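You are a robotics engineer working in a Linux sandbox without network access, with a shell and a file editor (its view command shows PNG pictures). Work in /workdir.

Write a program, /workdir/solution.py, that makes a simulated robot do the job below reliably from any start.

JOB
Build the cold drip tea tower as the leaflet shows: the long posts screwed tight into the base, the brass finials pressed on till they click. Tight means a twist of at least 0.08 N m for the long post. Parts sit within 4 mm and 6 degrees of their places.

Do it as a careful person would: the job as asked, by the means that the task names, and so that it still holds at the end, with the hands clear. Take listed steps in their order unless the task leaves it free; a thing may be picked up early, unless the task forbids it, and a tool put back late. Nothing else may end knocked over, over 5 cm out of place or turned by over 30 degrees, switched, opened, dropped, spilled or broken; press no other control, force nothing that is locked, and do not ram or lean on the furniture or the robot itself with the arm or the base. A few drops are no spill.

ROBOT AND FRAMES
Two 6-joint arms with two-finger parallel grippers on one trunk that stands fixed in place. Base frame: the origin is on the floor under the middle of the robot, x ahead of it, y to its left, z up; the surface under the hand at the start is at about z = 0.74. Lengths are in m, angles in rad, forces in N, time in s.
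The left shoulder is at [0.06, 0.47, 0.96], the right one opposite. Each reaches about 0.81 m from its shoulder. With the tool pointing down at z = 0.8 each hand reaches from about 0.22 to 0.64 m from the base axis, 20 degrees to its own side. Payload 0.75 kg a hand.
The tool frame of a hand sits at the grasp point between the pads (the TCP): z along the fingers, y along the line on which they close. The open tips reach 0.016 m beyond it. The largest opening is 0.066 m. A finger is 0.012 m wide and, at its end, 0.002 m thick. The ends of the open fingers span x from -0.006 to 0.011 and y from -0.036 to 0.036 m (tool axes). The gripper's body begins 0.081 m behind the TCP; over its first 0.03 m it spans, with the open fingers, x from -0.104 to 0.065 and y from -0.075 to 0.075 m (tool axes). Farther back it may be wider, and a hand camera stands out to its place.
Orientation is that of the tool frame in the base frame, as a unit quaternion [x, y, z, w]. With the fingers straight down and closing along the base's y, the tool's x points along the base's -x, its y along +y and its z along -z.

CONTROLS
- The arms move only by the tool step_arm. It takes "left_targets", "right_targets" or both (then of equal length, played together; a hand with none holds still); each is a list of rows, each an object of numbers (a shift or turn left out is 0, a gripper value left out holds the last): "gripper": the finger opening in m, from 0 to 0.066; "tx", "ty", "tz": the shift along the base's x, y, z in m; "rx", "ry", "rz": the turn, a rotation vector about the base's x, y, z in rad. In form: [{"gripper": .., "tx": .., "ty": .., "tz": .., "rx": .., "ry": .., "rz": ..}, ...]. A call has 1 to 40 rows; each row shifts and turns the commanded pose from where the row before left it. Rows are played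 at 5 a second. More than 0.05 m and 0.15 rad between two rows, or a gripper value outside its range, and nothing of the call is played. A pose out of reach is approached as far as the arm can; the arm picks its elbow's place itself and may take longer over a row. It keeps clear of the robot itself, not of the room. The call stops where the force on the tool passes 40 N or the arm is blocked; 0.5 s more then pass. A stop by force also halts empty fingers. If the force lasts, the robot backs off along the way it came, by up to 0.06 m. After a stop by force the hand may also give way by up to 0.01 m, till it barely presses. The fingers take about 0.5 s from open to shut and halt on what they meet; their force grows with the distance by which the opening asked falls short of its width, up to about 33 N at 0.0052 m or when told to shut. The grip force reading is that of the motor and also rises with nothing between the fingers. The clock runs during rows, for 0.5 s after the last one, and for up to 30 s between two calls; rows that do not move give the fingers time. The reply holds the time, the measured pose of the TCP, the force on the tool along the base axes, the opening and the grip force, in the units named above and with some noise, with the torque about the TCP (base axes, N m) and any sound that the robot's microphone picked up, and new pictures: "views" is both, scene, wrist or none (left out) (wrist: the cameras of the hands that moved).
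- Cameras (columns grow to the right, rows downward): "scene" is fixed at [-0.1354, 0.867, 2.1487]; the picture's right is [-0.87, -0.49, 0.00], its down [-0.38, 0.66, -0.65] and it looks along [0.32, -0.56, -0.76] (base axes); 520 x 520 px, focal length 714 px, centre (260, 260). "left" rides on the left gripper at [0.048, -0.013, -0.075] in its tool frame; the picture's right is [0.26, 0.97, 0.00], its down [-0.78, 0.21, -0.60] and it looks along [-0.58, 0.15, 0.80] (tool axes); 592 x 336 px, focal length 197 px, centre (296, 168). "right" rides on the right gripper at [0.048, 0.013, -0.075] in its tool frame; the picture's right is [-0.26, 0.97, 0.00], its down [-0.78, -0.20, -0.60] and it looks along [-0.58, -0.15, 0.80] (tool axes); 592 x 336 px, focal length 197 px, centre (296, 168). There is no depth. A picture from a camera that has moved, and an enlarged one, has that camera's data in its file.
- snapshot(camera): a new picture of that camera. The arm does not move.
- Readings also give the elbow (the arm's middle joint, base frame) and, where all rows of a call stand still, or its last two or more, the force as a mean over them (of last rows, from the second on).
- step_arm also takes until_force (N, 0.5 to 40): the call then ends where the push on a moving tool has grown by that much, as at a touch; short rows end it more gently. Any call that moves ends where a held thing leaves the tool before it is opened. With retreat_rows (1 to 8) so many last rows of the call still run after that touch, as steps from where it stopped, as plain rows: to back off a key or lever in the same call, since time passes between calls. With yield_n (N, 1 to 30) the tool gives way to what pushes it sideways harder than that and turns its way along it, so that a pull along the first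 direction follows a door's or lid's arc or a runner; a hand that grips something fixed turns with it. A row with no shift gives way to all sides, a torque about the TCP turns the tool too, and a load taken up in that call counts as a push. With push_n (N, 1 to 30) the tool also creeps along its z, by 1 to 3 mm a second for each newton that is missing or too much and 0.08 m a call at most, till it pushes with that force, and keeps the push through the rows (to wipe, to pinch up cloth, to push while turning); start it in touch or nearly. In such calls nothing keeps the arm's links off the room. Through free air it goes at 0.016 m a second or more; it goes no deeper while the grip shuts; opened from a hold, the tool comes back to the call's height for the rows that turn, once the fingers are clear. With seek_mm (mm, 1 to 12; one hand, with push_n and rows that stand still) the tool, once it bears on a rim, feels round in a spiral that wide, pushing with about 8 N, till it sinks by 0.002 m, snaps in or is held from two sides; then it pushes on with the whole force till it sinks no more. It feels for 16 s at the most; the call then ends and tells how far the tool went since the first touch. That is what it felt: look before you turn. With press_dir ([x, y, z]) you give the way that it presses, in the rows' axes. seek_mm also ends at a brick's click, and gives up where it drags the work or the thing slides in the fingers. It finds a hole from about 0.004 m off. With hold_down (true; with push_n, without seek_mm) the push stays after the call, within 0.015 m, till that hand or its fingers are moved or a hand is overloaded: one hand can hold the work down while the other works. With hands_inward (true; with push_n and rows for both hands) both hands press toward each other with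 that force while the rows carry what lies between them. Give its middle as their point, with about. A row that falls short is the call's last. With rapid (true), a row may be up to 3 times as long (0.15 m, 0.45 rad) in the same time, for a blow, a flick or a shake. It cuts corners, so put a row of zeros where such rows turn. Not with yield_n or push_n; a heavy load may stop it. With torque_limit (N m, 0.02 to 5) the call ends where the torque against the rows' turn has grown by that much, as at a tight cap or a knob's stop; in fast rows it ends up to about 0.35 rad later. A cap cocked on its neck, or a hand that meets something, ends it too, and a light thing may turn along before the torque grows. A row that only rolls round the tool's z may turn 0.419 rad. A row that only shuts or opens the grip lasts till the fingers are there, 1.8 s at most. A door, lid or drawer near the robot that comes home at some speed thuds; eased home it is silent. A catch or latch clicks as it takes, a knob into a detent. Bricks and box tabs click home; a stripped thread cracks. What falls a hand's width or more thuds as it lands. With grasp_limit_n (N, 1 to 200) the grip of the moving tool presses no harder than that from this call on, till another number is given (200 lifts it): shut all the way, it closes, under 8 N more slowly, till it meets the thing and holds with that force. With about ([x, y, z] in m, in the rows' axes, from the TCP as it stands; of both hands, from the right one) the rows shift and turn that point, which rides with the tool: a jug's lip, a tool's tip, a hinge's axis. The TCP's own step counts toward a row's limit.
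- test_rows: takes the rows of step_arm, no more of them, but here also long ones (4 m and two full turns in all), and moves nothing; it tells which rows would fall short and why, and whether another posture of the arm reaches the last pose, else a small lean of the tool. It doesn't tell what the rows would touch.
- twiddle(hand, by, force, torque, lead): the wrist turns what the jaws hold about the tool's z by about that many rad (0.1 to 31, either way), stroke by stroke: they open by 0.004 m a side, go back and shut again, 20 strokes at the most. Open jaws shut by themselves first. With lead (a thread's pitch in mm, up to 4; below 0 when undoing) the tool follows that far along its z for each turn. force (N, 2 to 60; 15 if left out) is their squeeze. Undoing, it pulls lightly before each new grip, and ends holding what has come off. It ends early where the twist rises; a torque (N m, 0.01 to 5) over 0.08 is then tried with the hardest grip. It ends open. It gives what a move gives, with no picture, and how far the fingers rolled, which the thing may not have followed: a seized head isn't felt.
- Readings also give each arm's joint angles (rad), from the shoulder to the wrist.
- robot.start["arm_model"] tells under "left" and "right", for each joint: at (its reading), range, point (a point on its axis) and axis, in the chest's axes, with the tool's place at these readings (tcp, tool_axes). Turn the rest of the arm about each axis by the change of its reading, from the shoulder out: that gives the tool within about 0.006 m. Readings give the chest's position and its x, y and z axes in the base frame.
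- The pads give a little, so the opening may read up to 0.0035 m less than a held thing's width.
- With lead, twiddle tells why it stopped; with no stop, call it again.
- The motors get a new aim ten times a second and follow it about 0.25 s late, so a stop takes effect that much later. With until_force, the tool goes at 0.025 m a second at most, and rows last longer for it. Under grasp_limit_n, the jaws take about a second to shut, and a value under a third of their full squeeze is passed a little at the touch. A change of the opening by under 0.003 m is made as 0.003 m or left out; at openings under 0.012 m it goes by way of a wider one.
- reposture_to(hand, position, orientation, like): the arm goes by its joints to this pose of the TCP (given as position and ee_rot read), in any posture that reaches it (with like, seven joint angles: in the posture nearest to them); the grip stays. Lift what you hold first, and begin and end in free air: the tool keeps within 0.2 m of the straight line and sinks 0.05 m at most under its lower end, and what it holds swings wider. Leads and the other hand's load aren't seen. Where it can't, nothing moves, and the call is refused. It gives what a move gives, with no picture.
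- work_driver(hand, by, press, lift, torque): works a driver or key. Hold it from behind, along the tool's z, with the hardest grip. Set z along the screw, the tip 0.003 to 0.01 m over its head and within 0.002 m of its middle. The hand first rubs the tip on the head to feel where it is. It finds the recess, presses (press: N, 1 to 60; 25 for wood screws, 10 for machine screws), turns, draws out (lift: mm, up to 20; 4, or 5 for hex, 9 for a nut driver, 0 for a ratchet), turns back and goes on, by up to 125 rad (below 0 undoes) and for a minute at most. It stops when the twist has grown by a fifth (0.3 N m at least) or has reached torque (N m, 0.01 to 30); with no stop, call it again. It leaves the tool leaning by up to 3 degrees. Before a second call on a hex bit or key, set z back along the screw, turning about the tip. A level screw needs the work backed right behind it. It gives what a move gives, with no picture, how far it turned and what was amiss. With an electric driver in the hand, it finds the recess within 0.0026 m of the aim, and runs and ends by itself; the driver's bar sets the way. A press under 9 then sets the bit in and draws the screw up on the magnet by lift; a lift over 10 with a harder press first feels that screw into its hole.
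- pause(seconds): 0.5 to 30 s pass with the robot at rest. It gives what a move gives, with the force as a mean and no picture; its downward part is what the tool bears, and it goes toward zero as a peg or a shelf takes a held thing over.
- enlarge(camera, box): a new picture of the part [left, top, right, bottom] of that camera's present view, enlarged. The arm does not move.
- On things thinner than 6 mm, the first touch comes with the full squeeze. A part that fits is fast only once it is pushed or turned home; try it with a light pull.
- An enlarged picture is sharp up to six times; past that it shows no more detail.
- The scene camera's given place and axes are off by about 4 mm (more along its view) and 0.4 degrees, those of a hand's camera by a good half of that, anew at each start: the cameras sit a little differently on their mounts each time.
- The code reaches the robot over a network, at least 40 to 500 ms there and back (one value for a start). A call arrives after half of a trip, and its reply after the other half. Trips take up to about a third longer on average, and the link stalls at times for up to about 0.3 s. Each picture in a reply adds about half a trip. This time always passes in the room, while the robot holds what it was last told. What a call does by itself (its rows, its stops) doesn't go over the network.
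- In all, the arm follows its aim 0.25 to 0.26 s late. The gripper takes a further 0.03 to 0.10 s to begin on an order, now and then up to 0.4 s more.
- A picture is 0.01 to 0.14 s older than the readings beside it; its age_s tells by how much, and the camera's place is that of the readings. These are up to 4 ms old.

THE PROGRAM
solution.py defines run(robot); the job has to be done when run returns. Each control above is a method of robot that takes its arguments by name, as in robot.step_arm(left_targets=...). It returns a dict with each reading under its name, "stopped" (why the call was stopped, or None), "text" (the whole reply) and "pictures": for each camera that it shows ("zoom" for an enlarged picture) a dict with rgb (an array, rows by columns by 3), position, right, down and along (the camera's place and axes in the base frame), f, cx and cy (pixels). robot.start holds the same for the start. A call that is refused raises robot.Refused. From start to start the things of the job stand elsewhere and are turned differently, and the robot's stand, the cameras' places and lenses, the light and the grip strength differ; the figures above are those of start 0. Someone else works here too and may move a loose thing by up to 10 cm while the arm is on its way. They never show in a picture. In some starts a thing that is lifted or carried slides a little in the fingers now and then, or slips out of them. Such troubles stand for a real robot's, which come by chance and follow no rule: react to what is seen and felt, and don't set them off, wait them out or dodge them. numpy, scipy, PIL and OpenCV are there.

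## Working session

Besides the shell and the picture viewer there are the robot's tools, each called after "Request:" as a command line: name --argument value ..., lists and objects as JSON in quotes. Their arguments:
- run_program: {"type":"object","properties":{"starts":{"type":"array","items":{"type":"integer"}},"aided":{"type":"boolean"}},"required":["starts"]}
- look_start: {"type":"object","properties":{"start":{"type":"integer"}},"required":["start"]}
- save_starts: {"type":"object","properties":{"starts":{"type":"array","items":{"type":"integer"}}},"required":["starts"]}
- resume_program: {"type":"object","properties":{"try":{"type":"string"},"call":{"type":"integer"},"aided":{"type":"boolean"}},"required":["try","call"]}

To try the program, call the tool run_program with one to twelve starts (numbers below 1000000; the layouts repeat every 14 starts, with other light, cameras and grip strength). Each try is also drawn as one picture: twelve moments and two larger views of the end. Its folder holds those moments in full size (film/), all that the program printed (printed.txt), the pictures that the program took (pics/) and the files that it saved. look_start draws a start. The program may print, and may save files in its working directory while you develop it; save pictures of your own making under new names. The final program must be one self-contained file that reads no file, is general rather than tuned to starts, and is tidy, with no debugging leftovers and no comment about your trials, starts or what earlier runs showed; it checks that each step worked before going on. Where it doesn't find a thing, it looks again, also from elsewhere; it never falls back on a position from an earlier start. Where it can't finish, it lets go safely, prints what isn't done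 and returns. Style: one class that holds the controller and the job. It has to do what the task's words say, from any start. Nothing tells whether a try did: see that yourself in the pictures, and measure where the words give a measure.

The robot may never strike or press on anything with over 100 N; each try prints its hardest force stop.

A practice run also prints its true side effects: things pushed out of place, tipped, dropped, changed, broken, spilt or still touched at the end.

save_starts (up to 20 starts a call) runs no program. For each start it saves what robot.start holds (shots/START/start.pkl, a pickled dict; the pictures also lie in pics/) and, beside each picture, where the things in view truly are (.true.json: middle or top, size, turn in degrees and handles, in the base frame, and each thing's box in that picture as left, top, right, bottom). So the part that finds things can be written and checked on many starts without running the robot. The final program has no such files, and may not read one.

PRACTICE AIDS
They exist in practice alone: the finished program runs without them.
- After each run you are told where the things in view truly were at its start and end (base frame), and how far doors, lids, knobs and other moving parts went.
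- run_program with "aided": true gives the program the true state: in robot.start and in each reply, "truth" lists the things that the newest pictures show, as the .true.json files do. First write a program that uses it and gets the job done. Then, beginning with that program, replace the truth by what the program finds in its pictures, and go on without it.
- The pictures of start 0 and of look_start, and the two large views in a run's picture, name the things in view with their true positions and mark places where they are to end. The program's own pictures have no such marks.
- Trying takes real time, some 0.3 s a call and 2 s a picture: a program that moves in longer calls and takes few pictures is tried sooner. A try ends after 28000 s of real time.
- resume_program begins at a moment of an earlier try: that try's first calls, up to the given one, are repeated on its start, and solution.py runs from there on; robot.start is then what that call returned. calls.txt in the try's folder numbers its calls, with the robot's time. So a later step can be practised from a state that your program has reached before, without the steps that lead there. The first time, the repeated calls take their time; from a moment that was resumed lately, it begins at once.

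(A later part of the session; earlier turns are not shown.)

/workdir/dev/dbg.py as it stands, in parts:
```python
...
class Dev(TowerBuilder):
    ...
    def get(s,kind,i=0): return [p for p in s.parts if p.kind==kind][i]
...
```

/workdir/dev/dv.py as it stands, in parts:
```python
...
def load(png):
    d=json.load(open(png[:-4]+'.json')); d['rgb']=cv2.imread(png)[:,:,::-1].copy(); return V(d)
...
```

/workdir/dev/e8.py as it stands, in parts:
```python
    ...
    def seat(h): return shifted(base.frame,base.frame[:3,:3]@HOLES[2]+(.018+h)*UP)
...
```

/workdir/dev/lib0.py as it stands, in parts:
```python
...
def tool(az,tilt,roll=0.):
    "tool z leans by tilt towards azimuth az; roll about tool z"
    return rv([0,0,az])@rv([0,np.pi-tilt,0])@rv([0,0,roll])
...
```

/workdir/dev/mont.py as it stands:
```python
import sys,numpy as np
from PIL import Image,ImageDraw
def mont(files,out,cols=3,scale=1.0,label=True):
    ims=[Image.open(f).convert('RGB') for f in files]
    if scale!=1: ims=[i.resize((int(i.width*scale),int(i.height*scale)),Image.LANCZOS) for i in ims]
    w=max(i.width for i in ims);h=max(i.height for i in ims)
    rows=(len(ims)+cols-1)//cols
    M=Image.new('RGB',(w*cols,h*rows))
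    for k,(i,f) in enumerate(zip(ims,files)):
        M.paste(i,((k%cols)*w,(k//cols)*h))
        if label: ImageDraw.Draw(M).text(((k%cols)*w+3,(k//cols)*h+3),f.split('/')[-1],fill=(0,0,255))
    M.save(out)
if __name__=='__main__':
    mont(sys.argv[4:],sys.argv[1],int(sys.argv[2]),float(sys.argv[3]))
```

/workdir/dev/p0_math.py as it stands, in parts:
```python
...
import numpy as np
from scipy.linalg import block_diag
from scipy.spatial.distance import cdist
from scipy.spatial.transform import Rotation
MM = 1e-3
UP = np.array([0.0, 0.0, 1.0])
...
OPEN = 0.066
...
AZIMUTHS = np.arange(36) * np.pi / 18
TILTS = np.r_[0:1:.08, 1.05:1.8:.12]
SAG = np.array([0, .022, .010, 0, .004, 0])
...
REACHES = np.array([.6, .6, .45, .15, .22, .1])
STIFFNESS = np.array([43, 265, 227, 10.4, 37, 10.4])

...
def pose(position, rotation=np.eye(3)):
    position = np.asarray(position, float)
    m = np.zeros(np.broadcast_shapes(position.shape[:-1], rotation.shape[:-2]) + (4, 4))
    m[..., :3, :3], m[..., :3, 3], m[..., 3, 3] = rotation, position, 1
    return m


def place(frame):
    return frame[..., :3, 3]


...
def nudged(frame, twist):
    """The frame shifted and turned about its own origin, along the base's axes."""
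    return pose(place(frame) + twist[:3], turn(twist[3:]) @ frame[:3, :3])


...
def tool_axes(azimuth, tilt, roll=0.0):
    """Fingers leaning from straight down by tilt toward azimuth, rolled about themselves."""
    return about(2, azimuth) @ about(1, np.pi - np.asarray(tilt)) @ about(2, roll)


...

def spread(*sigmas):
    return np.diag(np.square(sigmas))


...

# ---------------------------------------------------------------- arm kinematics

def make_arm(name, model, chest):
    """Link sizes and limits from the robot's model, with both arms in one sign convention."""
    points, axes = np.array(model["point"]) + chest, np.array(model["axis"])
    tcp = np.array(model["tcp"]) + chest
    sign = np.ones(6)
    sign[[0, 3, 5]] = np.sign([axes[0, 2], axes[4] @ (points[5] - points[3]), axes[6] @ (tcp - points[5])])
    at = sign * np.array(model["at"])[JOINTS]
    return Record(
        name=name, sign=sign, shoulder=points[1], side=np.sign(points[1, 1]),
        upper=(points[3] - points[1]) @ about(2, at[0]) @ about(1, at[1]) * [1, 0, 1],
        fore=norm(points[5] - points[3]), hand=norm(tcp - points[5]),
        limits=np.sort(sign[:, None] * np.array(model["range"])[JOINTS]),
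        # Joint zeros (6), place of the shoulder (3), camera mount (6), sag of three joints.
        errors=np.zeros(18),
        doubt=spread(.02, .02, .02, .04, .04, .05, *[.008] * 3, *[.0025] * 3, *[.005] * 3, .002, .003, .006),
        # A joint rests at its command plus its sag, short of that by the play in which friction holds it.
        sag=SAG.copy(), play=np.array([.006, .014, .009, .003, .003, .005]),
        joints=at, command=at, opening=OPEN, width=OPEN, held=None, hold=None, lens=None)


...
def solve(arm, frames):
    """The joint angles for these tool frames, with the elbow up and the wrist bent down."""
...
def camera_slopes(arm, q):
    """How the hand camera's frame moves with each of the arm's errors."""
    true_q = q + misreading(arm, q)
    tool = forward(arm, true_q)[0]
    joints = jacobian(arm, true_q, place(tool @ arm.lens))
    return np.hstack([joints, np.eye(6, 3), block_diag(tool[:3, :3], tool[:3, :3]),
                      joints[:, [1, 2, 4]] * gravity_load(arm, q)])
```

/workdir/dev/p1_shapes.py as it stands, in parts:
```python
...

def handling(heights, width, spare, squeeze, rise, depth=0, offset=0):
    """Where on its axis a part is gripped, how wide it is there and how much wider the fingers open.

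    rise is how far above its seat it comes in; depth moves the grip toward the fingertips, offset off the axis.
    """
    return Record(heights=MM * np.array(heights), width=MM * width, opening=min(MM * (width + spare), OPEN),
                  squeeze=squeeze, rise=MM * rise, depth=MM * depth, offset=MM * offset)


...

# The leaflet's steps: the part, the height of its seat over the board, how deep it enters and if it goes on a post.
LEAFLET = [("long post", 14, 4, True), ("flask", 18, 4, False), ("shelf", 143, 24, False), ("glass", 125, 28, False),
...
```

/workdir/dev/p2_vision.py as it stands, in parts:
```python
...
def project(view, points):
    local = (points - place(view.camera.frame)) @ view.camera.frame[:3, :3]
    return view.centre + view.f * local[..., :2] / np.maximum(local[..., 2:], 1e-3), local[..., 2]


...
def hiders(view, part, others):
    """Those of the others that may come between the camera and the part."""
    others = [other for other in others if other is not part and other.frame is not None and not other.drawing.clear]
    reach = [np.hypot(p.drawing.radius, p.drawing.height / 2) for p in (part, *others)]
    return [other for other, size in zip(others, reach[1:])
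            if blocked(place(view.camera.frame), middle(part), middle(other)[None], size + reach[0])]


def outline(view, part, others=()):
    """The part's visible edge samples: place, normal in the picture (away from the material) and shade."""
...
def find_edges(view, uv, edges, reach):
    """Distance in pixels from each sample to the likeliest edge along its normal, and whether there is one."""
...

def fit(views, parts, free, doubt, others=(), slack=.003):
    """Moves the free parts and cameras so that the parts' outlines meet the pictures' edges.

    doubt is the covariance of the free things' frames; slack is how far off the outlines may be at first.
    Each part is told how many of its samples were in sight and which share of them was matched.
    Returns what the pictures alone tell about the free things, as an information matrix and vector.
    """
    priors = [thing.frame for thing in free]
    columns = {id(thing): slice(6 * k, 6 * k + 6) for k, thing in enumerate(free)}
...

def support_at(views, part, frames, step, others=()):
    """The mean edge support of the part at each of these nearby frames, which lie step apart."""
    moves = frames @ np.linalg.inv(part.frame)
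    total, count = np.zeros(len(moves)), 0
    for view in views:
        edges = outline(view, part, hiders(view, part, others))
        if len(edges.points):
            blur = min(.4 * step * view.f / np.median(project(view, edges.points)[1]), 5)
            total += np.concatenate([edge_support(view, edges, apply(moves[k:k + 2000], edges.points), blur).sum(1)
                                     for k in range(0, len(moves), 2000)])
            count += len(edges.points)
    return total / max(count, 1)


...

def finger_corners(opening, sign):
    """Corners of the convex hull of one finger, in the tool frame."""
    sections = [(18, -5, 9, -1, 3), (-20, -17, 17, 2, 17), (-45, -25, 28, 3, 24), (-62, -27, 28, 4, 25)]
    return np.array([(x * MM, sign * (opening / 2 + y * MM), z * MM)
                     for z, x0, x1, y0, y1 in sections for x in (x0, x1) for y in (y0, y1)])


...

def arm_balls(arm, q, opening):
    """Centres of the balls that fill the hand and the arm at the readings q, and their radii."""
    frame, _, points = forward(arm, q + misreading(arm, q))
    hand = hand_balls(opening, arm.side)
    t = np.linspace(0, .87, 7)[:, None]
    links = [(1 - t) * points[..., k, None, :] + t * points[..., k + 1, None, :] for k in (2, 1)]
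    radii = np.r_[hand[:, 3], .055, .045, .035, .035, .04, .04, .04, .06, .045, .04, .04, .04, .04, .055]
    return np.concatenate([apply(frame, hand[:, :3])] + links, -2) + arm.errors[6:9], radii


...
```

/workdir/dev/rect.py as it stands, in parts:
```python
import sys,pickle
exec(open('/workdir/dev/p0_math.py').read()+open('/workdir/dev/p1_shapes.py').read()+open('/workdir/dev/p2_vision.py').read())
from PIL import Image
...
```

View /workdir/start0/pics/000_scene.png

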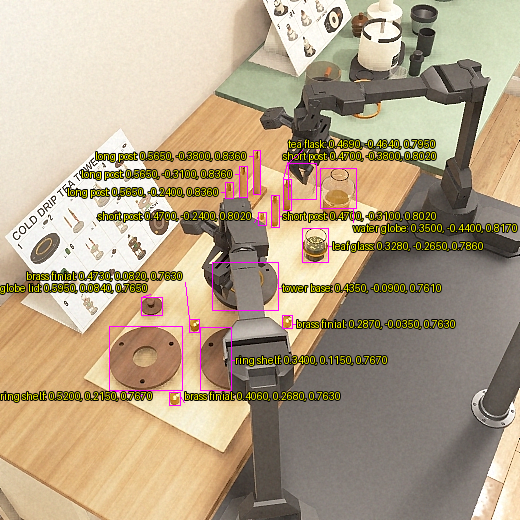

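```bash
cd /workdir/runs/019_start6; python3 ../../dev/mont.py /tmp/m.png 2 1 d005* d006* d007* d008* d009* d010*; tail -c 2500 printed.txt; grep -c . calls.txt; sed -n 30,110p calls.txt | cut -c1-110 | head -90
```

```text
3134224 0.05 [-4.8 -9.1  2.7] [  1.1  -3.1  -1.2 -11.2  10.8  -5.7]
stroke 22.86381320112572 0.07 [ -4.5 -10.9   3.2] [ 0.7 -3.5 -1.1 -7.6 11.7 -9. ]
stroke 25.481807079117214 0.18 [-5.1 -9.6  2.5] [  1.3  -4.5  -2.2 -16.9  14.5  -2.8]
   truth  long post [([0.391, -0.053, 0.838], 89.0, 0, [0.759, 0.917])] est mid [392.4 -52.  838. ] z0 759.0 lean [0. 0.]
   truth  base [([0.427, 0.002, 0.761], -94.0, 0, [0.75, 0.772])] est mid [428.8   3.  761. ] z0 750.0 lean [1.8 0.2]
CKPT 250 long post t 630.9
== flask right cost 1.5 tilt 0.40 cpu 0.4 t 630.9
   266 t675 flask 70 0.89 [ -0.5  -2.  -13.8  11.6  -6.1   0. ] F [1.2 0.  0.5]
   269 t677 flask 78 0.82 [ 1.   0.3  1.3  7.4  2.4 -0. ] F [0.  0.1 0.1]
   272 t679 flask 82 0.83 [ 0.9  1.2  0.3 17.7 -8.7  0. ] F [-2.8 -3.7 -0.8]
   275 t680 flask 77 0.83 [ -0.3   0.8   0.7  20.9 -10.9   0. ] F [-3.5 -4.2 -0.4]
   276 t682 flask 77 0.83 [1.2] F [-3.9 -3.9  1.4]
   truth  flask [([0.429, 0.002, 0.813], 40.0, 0, [0.768, 0.858])] est mid [427.7   1.8 813. ] z0 768.0 lean [0. 0.]
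   truth  base [([0.427, 0.002, 0.761], -94.0, 0, [0.75, 0.772])] est mid [427.7   1.8 760.7] z0 749.7 lean [ 0.  -1.2]
CKPT 280 flask t 686.0
== shelf left cost 0.7 tilt 0.72 cpu 0.6 t 686.0
  [256 step_arm] stopped in row 8 (left hand): the force on the tool passed its limit at 42 N (the readings are from after the stop); the commanded pose is now the measured one ['stops so far: 1, the hardest at 42 N', 'stopped in row 8 (left hand): the force on the tool passed its limit at 42 N (the readings are from after the stop); the commanded pose is now the measured one']
  [257 step_arm] None ['stops so far: 1, the hardest at 42 N']
  [258 step_arm] None ['stops so far: 1, the hardest at 42 N']
  [259 step_arm] None ['stops so far: 1, the hardest at 42 N']
Traceback (most recent call last):
  File "solution.py", line 1360, in go
    try: b.fit_part(g,step)
         ~~~~~~~~~~^^^^^^^^
  File "solution.py", line 1254, in fit_part
    self.take(grasp)
    ~~~~~~~~~^^^^^^^
  File "solution.py", line 1050, in take
    raise Setback(f"the {part.kind} is not between the fingers")
<run_path>.Setback: the shelf is not between the fingers
y: b.fit_part(g,step)
         ~~~~~~~~~~^^^^^^^^
  File "solution.py", line 1254, in fit_part
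    self.take(grasp)
    ~~~~~~~~~^^^^^^^
  File "solution.py", line 1050, in take
    raise Setback(f"the {part.kind} is not between the fingers")
<run_path>.Setback: the shelf is not between the fingers

CKPT 289 fail t 706.5
289
30 83.7 s step_arm
31 83.8 s snapshot
32 84.7 s reposture_to
33 85.5 s reposture_to
34 91.4 s step_arm
35 92.2 s reposture_to
36 93.2 s step_arm
37 93.3 s enlarge
38 95.0 s step_arm
39 96.6 s step_arm
40 97.6 s step_arm
41 98.6 s step_arm
42 99.6 s step_arm
43 101.8 s step_arm
44 108.8 s step_arm
45 115.3 s step_arm
46 115.4 s enlarge
47 115.5 s enlarge
48 117.2 s step_arm
49 117.3 s enlarge
50 117.4 s enlarge
51 118.5 s step_arm
52 118.6 s enlarge
53 118.8 s enlarge
54 119.9 s step_arm
55 120.0 s enlarge
56 120.2 s enlarge
57 121.7 s step_arm
58 124.9 s step_arm
59 129.5 s step_arm
60 131.3 s step_arm
61 134.6 s step_arm
62 139.2 s step_arm
63 140.8 s step_arm
64 144.0 s step_arm
65 148.7 s step_arm
66 150.3 s step_arm
67 154.0 s step_arm
68 158.8 s step_arm
69 160.4 s step_arm
70 163.6 s step_arm
71 168.3 s step_arm
72 169.9 s step_arm
73 173.1 s step_arm
74 177.8 s step_arm
75 179.6 s step_arm
76 183.3 s step_arm
77 187.1 s step_arm
78 188.7 s step_arm
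79 192.6 s step_arm
80 196.4 s step_arm
81 198.2 s step_arm
82 201.4 s step_arm
83 206.1 s step_arm
84 208.4 s step_arm
85 212.1 s step_arm
86 215.9 s step_arm
87 217.7 s step_arm
88 220.9 s step_arm
89 225.6 s step_arm
90 227.2 s step_arm
91 231.1 s step_arm
92 234.9 s step_arm
93 236.8 s step_arm
94 240.5 s step_arm
95 244.3 s step_arm
96 246.1 s step_arm
97 249.3 s step_arm
98 253.9 s step_arm
99 255.7 s step_arm
100 259.4 s step_arm
101 263.3 s step_arm
102 265.1 s step_arm
103 268.4 s step_arm
104 269.4 s step_arm
105 271.6 s step_arm
106 271.9 s snapshot
107 272.0 s snapshot
108 280.9 s step_arm
109 281.7 s reposture_to
110 282.5 s step_arm
```

View /tmp/m.png

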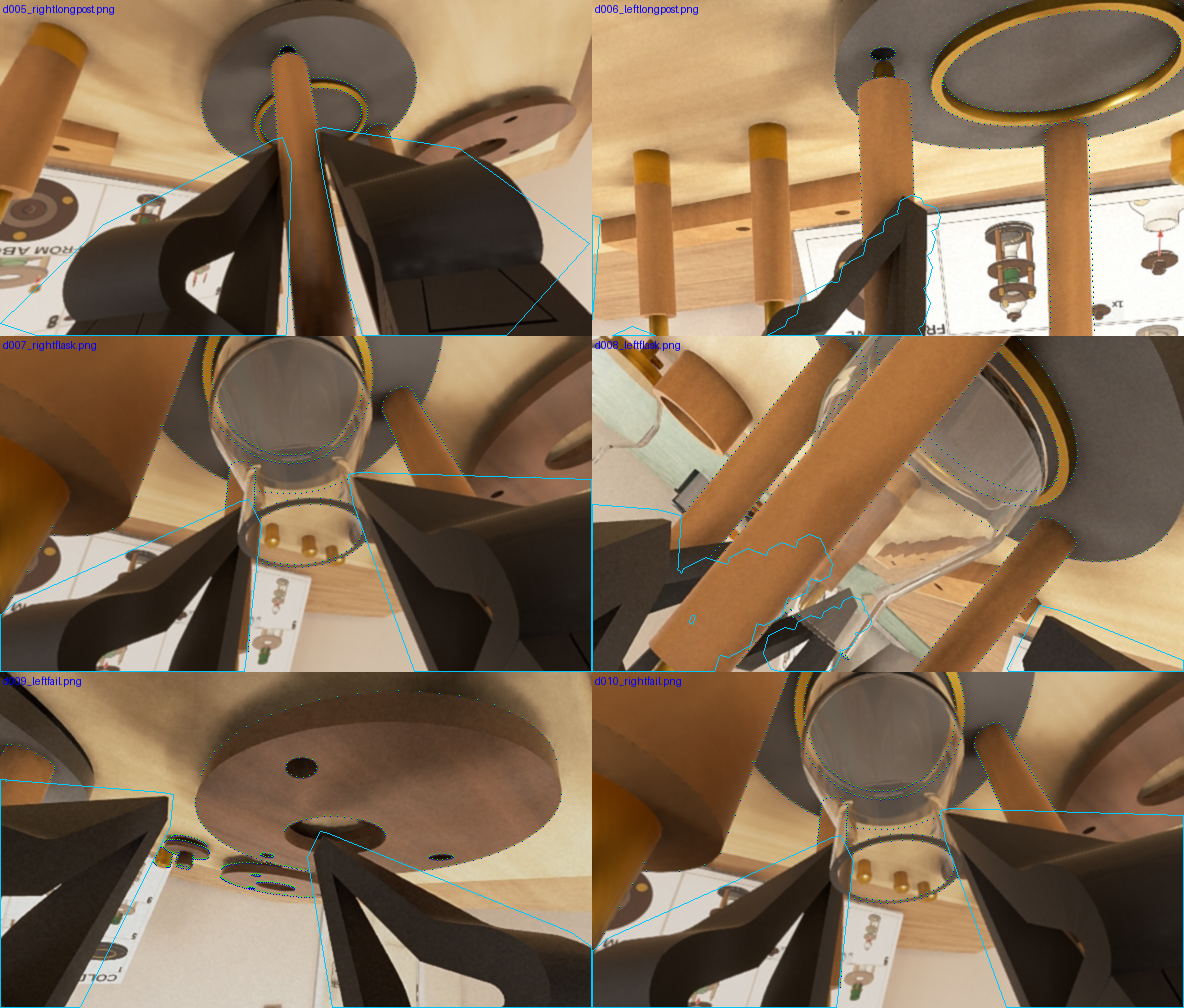

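View /workdir/runs/019_start6/film.png

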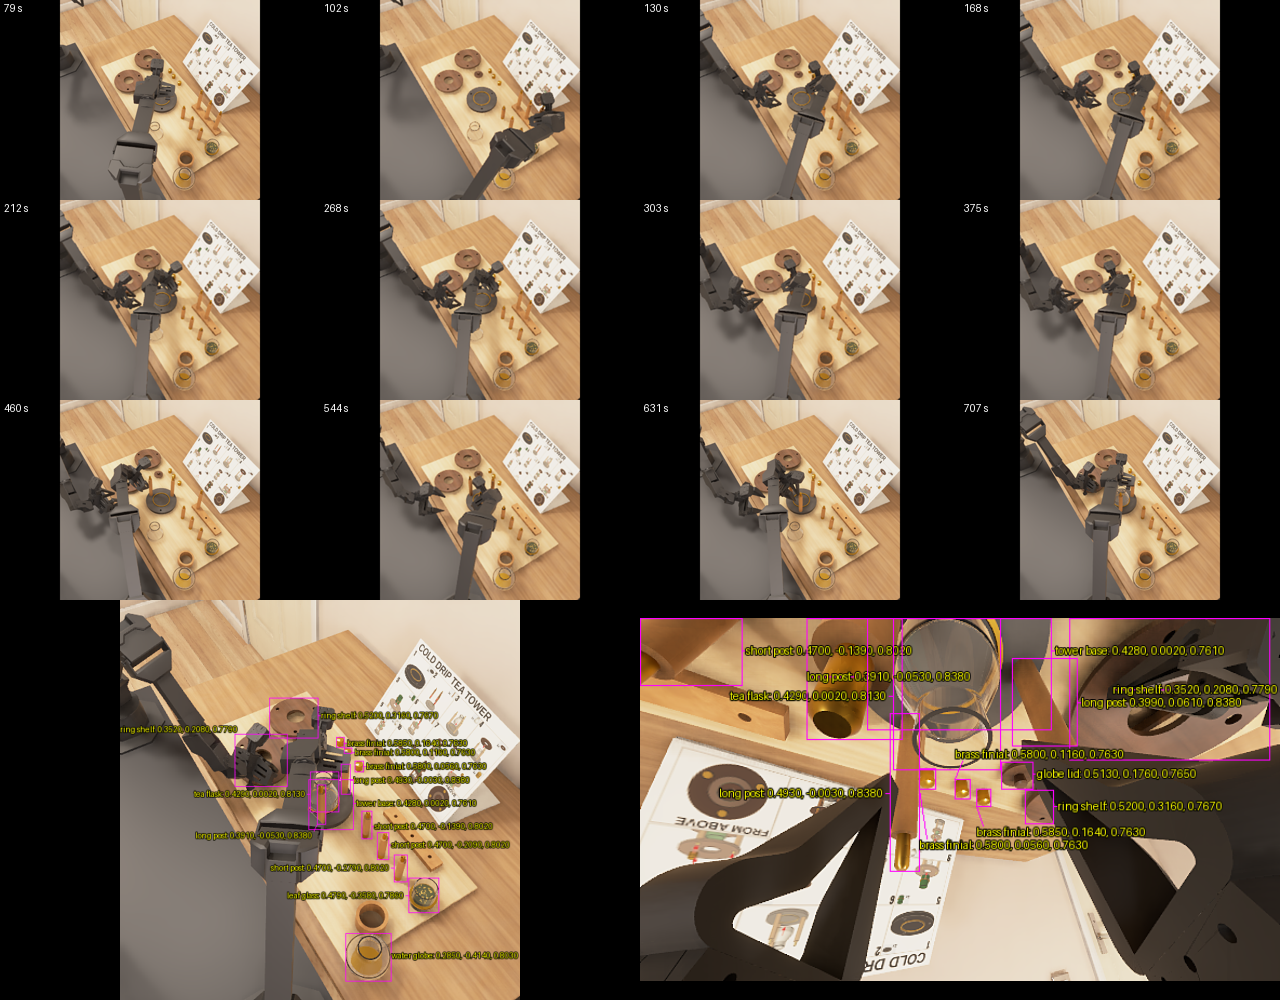

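```bash
cd /workdir/dev; mkdir -p old; cp p*.py dbg.py old/; python3 - <<'EOF'
import re
def sub(path,a,b,cnt=1):
    s=open(path).read(); assert a in s,(path,a); open(path,'w').write(s.replace(a,b,cnt))
def cut(path,a,b,new):
    s=open(path).read(); i=s.index(a); j=s.index(b,i) if b else len(s); open(path,'w').write(s[:i]+new+s[j:])
# ---- p0
sub('p0_math.py','from scipy.linalg import block_diag\n','')
cut('p0_math.py','def spread(','# ---------------------------------------------------------------- arm kin','''def motion(things, frame, *sigmas):
    """A way in which things may be off: as one with the frame, by so much along and about its axes."""
    axes = frame[:3, :3]
    return [(thing, np.block([[axes, np.cross(axes.T, place(thing.frame) - place(frame)).T], [0 * axes, axes]]) * sigmas)
            for thing in things]


def wobble(thing, shift, angle):
    return motion([thing], thing.frame, *[shift] * 3, *[angle] * 3)


def slide(things, frame, shift, angle, rise=.0001, tilt=.001):
    """The motion of things that rest on the table."""
    return motion(things, pose(place(frame)), shift, shift, rise, tilt, tilt, angle)


''')
cut('p0_math.py','        # Joint zeros (6)','        # A joint rests','        errors=np.zeros(len(ARM_DOUBT)), doubt=ARM_DOUBT,\n')
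sub('p0_math.py','STIFFNESS = ','''# An arm's errors: joint zeros (6), place of the shoulder (3), camera mount (6), give of three joints under load.
ARM_DOUBT = np.diag([.02, .02, .02, .04, .04, .05, *[.008] * 3, *[.0025] * 3, *[.005] * 3, .002, .003, .006])
STIFFNESS = ''')
sub('p0_math.py','block_diag(tool[:3, :3], tool[:3, :3])','np.kron(np.eye(2), tool[:3, :3])')
sub('p0_math.py','TILTS = np.r_[0:1:.08, 1.05:1.8:.12]','TILTS = np.r_[0:1:.08, 1.05:2:.12]')
# ---- p1
cut('p1_shapes.py','def handling(','# The leaflet','''def handling(heights, width, spare, squeeze, rise, depth=0, offset=0, skew=0):
    """The ways to hold a part: tool frames in its frame, by way and azimuth, and how much each way is disliked.

    It is gripped at one of the heights, where it is that wide, and comes in from rise above its seat.
    depth moves the grip toward the fingertips and offset off the axis; skew centres a tilted finger in a hole.
    """
    ways = [(height, tilt, roll, side) for height in heights for tilt in TILTS
            for roll in (0, np.pi) for side in {offset, -offset}]
    height, tilt, roll, side = np.array(ways).T[:, :, None]
    axes = tool_axes(AZIMUTHS, tilt, roll)
    pad = np.stack([3.5 + skew * tilt * np.cos(roll), side, np.full_like(side, depth)], -1)
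    return Record(tools=pose(MM * (height[..., None] * UP - (axes @ pad[..., None])[..., 0]), axes),
                  dislike=1.5 * (roll > 0) + .025 * np.abs(height - heights[0]) + 2 * np.maximum(tilt - .8, 0),
                  width=MM * width, opening=min(MM * (width + spare), OPEN), squeeze=squeeze, rise=MM * rise)


HANDLING = {
    "long post": handling((68, 85, 105), 18.8, 16, 200, 35),
    "short post": handling((55, 70), 18.8, 16, 200, 40),
    "shelf": handling((5,), 55, 12, 200, 50, depth=8, offset=53.5, skew=8),
    "flask": handling((76, 82), 44, 16, 20, 170, depth=6),
    "glass": handling((55, 62), 54, 12, 20, 60, depth=3),
    "globe": handling((116,), 48, 18, 25, 70, depth=5),
    "finial": handling((16,), 23, 14, 200, 35, depth=10),
    "lid": handling((25.5,), 19, 16, 15, 35, depth=10),
}

''')
# ---- p2
cut('p2_vision.py','def fit(','def support_at','''def fit(views, parts, motions, others=(), slack=.003):
    """Moves parts and cameras, in the given ways, so that the parts' outlines meet the pictures' edges.

    slack is how far off the outlines may be at first. Each part is told how many of its samples were in sight
    and which share of them was matched. Returns how far each motion went, in sigmas, and the covariance of that.
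    """
    ends = np.cumsum([way[0][1].shape[1] for way in motions])
    free, amounts = {}, np.zeros(ends[-1])
    for way, end in zip(motions, ends):
        for thing, twists in way:
            entry = free.setdefault(id(thing), Record(thing=thing, prior=thing.frame, twists=np.zeros((6, ends[-1]))))
            entry.twists[:, end - twists.shape[1]:end] = twists
    for scale in (1, .6, .35, .2, .1, 0, 0):
        samples = [np.zeros((0, 3 + len(amounts)))]
        for part in parts:
            part.seen = matched = 0
            for view in views:
                edges = outline(view, part, hiders(view, part, others or parts))
                if len(edges.points) < 3:
                    continue
                uv, depth = project(view, edges.points)
                noise = np.hypot(.3, .1 * MM * view.f / depth)
                reach = np.clip(scale * slack * view.f / depth, 1 + 3 * noise, 30)
                gap, found = find_edges(view, uv, edges, reach)
                part.seen += len(gap)
                matched += (found & (np.abs(gap) < 2.5 * noise)).sum()
                local = np.c_[edges.normal, -(edges.normal * (uv - view.centre)).sum(1) / view.f]
                push = (local * view.f / depth[:, None]) @ view.camera.frame[:3, :3].T
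                slope = np.zeros((len(gap), len(amounts)))
                for thing, sign in ((part, 1), (view.camera, -1)):
                    if id(thing) in free:
                        slope += sign * np.c_[push, np.cross(edges.points - place(thing.frame), push)] @ free[id(thing)].twists
                samples.append(np.c_[gap, noise, reach, slope][found])
            part.match = matched / max(part.seen, 1)
        samples = np.vstack(samples)
        (gap, noise, reach), slope = samples[:, :3].T, samples[:, 3:]
        step = np.zeros(len(amounts))
        for width in (1, .5, .3, .2):
            miss = (gap - slope @ step) / np.maximum(width * reach, noise)
            weighted = slope.T / (noise * (1 + miss ** 2)) ** 2
            knowledge = weighted @ slope + np.eye(len(amounts))
            step = np.linalg.solve(knowledge, weighted @ gap - amounts)
        amounts += step
        for entry in free.values():
            entry.thing.frame = nudged(entry.prior, entry.twists @ amounts)
    return amounts, np.linalg.inv(knowledge)


''')
cut('p2_vision.py','def finger_corners','def arm_balls','''# Sections of a finger: z, its span along x, and that along y from the pad's face.
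FINGER = np.array([(16, -1, 11, 0, 3), (0, -7, 14, 0, 9), (-20, -14, 17, 1, 16), (-45, -25, 28, 3, 24), (-62, -27, 28, 4, 25)])


def finger_corners(opening, sign):
    """Corners of the convex hull of one finger, with some room round it, in the tool frame."""
    return MM * np.array([(x, sign * (opening / 2 / MM + y), z + 2) for z, x0, x1, y0, y1 in FINGER
                          for x in (x0 - 2, x1 + 1) for y in (y0 - 1, y1 + 1)])


def finger_balls():
    """Small balls along the edges of the fingertip, and larger ones that fill the rest of the finger."""
    balls = [(5, 1.5, 14.5, 1.5), (3, 5, -3, 5), (2, 8, -17, 7), (0, 12, -35, 10), (0, 15, -55, 12), (-3, 15, -70, 18)]
    for z, size in ((15, 1), (9, 1), (3, 2), (-5, 3), (-14, 4), (-25, 6), (-38, 9), (-55, 11)):
        x0, x1, y0, y1 = (np.interp(-z, -FINGER[:, 0], column) for column in FINGER.T[1:])
        across = (y0 + size, y1 - size) if size < 9 else ((y0 + y1) / 2,)
        balls += [(x, y, z, size) for x in (x0 + size, x1 - size) for y in across]
    return np.array(balls)


FINGER_FILLING = finger_balls()
FINGER_BALLS = 2 * len(FINGER_FILLING)


def hand_balls(opening, side):
    """Balls (x, y, z, radius) in the tool frame that fill the hand; the fingers come first."""
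    fingers = [(FINGER_FILLING + [0, opening / 2 / MM, 0, 0]) * [1, sign, 1, 1] for sign in (1, -1)]
    balls = [(x, y, -95, 18) for x in (-12, 8) for y in (-62, -38, -13, 13, 38, 62)]
    balls += [(55, -13 * side, -85, 16), (32, -13 * side, -87, 10), (-45, 0, -110, 16)]
    balls += [(x, y, z, 20) for x, z in ((-75, -112), (-92, -100)) for y in (-8, 8)]
    balls += [(0, 0, -120, 32), (0, 0, -150, 36), (0, 0, -180, 38), (0, 0, -210, 38)]
    return MM * np.vstack(fingers + [balls])


''')
EOF
python3 - <<'EOF'
import json
for s in range(14):
    seen=set()
    for c in ['scene','left','right']:
        for t in json.load(open(f'/workdir/shots/{s}/pics/000_{c}.true.json'))['things']:
            k=(t['name'],tuple(t.get('centre',[])))
            if k in seen: continue
            seen.add(k)
            if t.get('tilt',0)>0 or t['name'] in('globe lid','water globe'): print(s,t['name'],t['centre'],t['size'],t['yaw'],t['tilt'],t['foot_top_z'])
EOF
```

```text
0 water globe [0.35, -0.44, 0.817] [0.092, 0.09, 0.126] -90.0 0 [0.754, 0.88]
0 globe lid [0.595, 0.084, 0.765] [0.052, 0.052, 0.031] 177.0 0 [0.75, 0.781]
1 water globe [0.35, -0.34, 0.817] [0.092, 0.09, 0.126] -90.0 0 [0.754, 0.88]
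2 water globe [0.344, -0.413, 0.803] [0.092, 0.09, 0.126] -109.0 0 [0.74, 0.866]
2 globe lid [0.625, -0.03, 0.765] [0.052, 0.052, 0.031] -90.0 0 [0.75, 0.781]
3 water globe [0.423, -0.21, 0.813] [0.092, 0.09, 0.126] -170.0 0 [0.75, 0.876]
3 globe lid [0.625, -0.03, 0.765] [0.052, 0.052, 0.031] -90.0 0 [0.75, 0.781]
4 water globe [0.328, -0.466, 0.813] [0.092, 0.09, 0.126] 81.0 0 [0.75, 0.876]
4 globe lid [0.538, 0.078, 0.765] [0.052, 0.052, 0.031] -56.0 0 [0.75, 0.781]
5 water globe [0.379, -0.169, 0.813] [0.092, 0.09, 0.126] -97.0 0 [0.75, 0.876]
5 globe lid [0.35, -0.067, 0.765] [0.052, 0.052, 0.031] -142.0 0 [0.75, 0.781]
6 water globe [0.285, -0.414, 0.803] [0.092, 0.09, 0.126] 63.0 0 [0.74, 0.866]
6 globe lid [0.513, 0.175, 0.765] [0.052, 0.052, 0.031] 132.0 0 [0.75, 0.781]
7 water globe [0.452, -0.357, 0.803] [0.092, 0.09, 0.126] -178.0 0 [0.74, 0.866]
7 globe lid [0.625, 0.02, 0.765] [0.052, 0.052, 0.031] -90.0 0 [0.75, 0.781]
8 water globe [0.432, -0.198, 0.813] [0.092, 0.09, 0.126] -91.0 0 [0.75, 0.876]
8 globe lid [0.625, 0.02, 0.765] [0.052, 0.052, 0.031] -90.0 0 [0.75, 0.781]
9 water globe [0.45, -0.341, 0.813] [0.092, 0.09, 0.126] -163.0 0 [0.75, 0.876]
9 globe lid [0.321, 0.043, 0.765] [0.052, 0.052, 0.031] -4.0 0 [0.75, 0.781]
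9 brass finial [0.701, 0.207, 0.751] [0.024, 0.024, 0.026] -125.0 87 [0.736, 0.766]
10 water globe [0.347, -0.352, 0.813] [0.092, 0.09, 0.126] 107.0 0 [0.75, 0.876]
10 globe lid [0.277, -0.158, 0.765] [0.052, 0.052, 0.031] -95.0 0 [0.75, 0.781]
11 water globe [0.295, -0.384, 0.813] [0.092, 0.09, 0.126] -46.0 0 [0.75, 0.876]
11 globe lid [0.575, -0.03, 0.765] [0.052, 0.052, 0.031] -90.0 0 [0.75, 0.781]
11 brass finial [0.671, 0.176, 0.753] [0.024, 0.024, 0.026] -21.0 143 [0.734, 0.772]
12 tea flask [0.48, -0.365, 0.793] [0.08, 0.08, 0.09] -138.0 14 [0.736, 0.85]
12 water globe [0.605, -0.317, 0.813] [0.092, 0.09, 0.126] -85.0 0 [0.75, 0.876]
12 globe lid [0.309, 0.021, 0.765] [0.052, 0.052, 0.031] 110.0 0 [0.75, 0.781]
13 leaf glass [0.641, -0.351, 0.781] [0.065, 0.063, 0.072] -121.0 16 [0.735, 0.828]
13 water globe [0.448, -0.391, 0.813] [0.092, 0.09, 0.126] -139.0 0 [0.75, 0.876]
13 globe lid [0.497, 0.181, 0.765] [0.052, 0.052, 0.031] -90.0 0 [0.75, 0.781]
```

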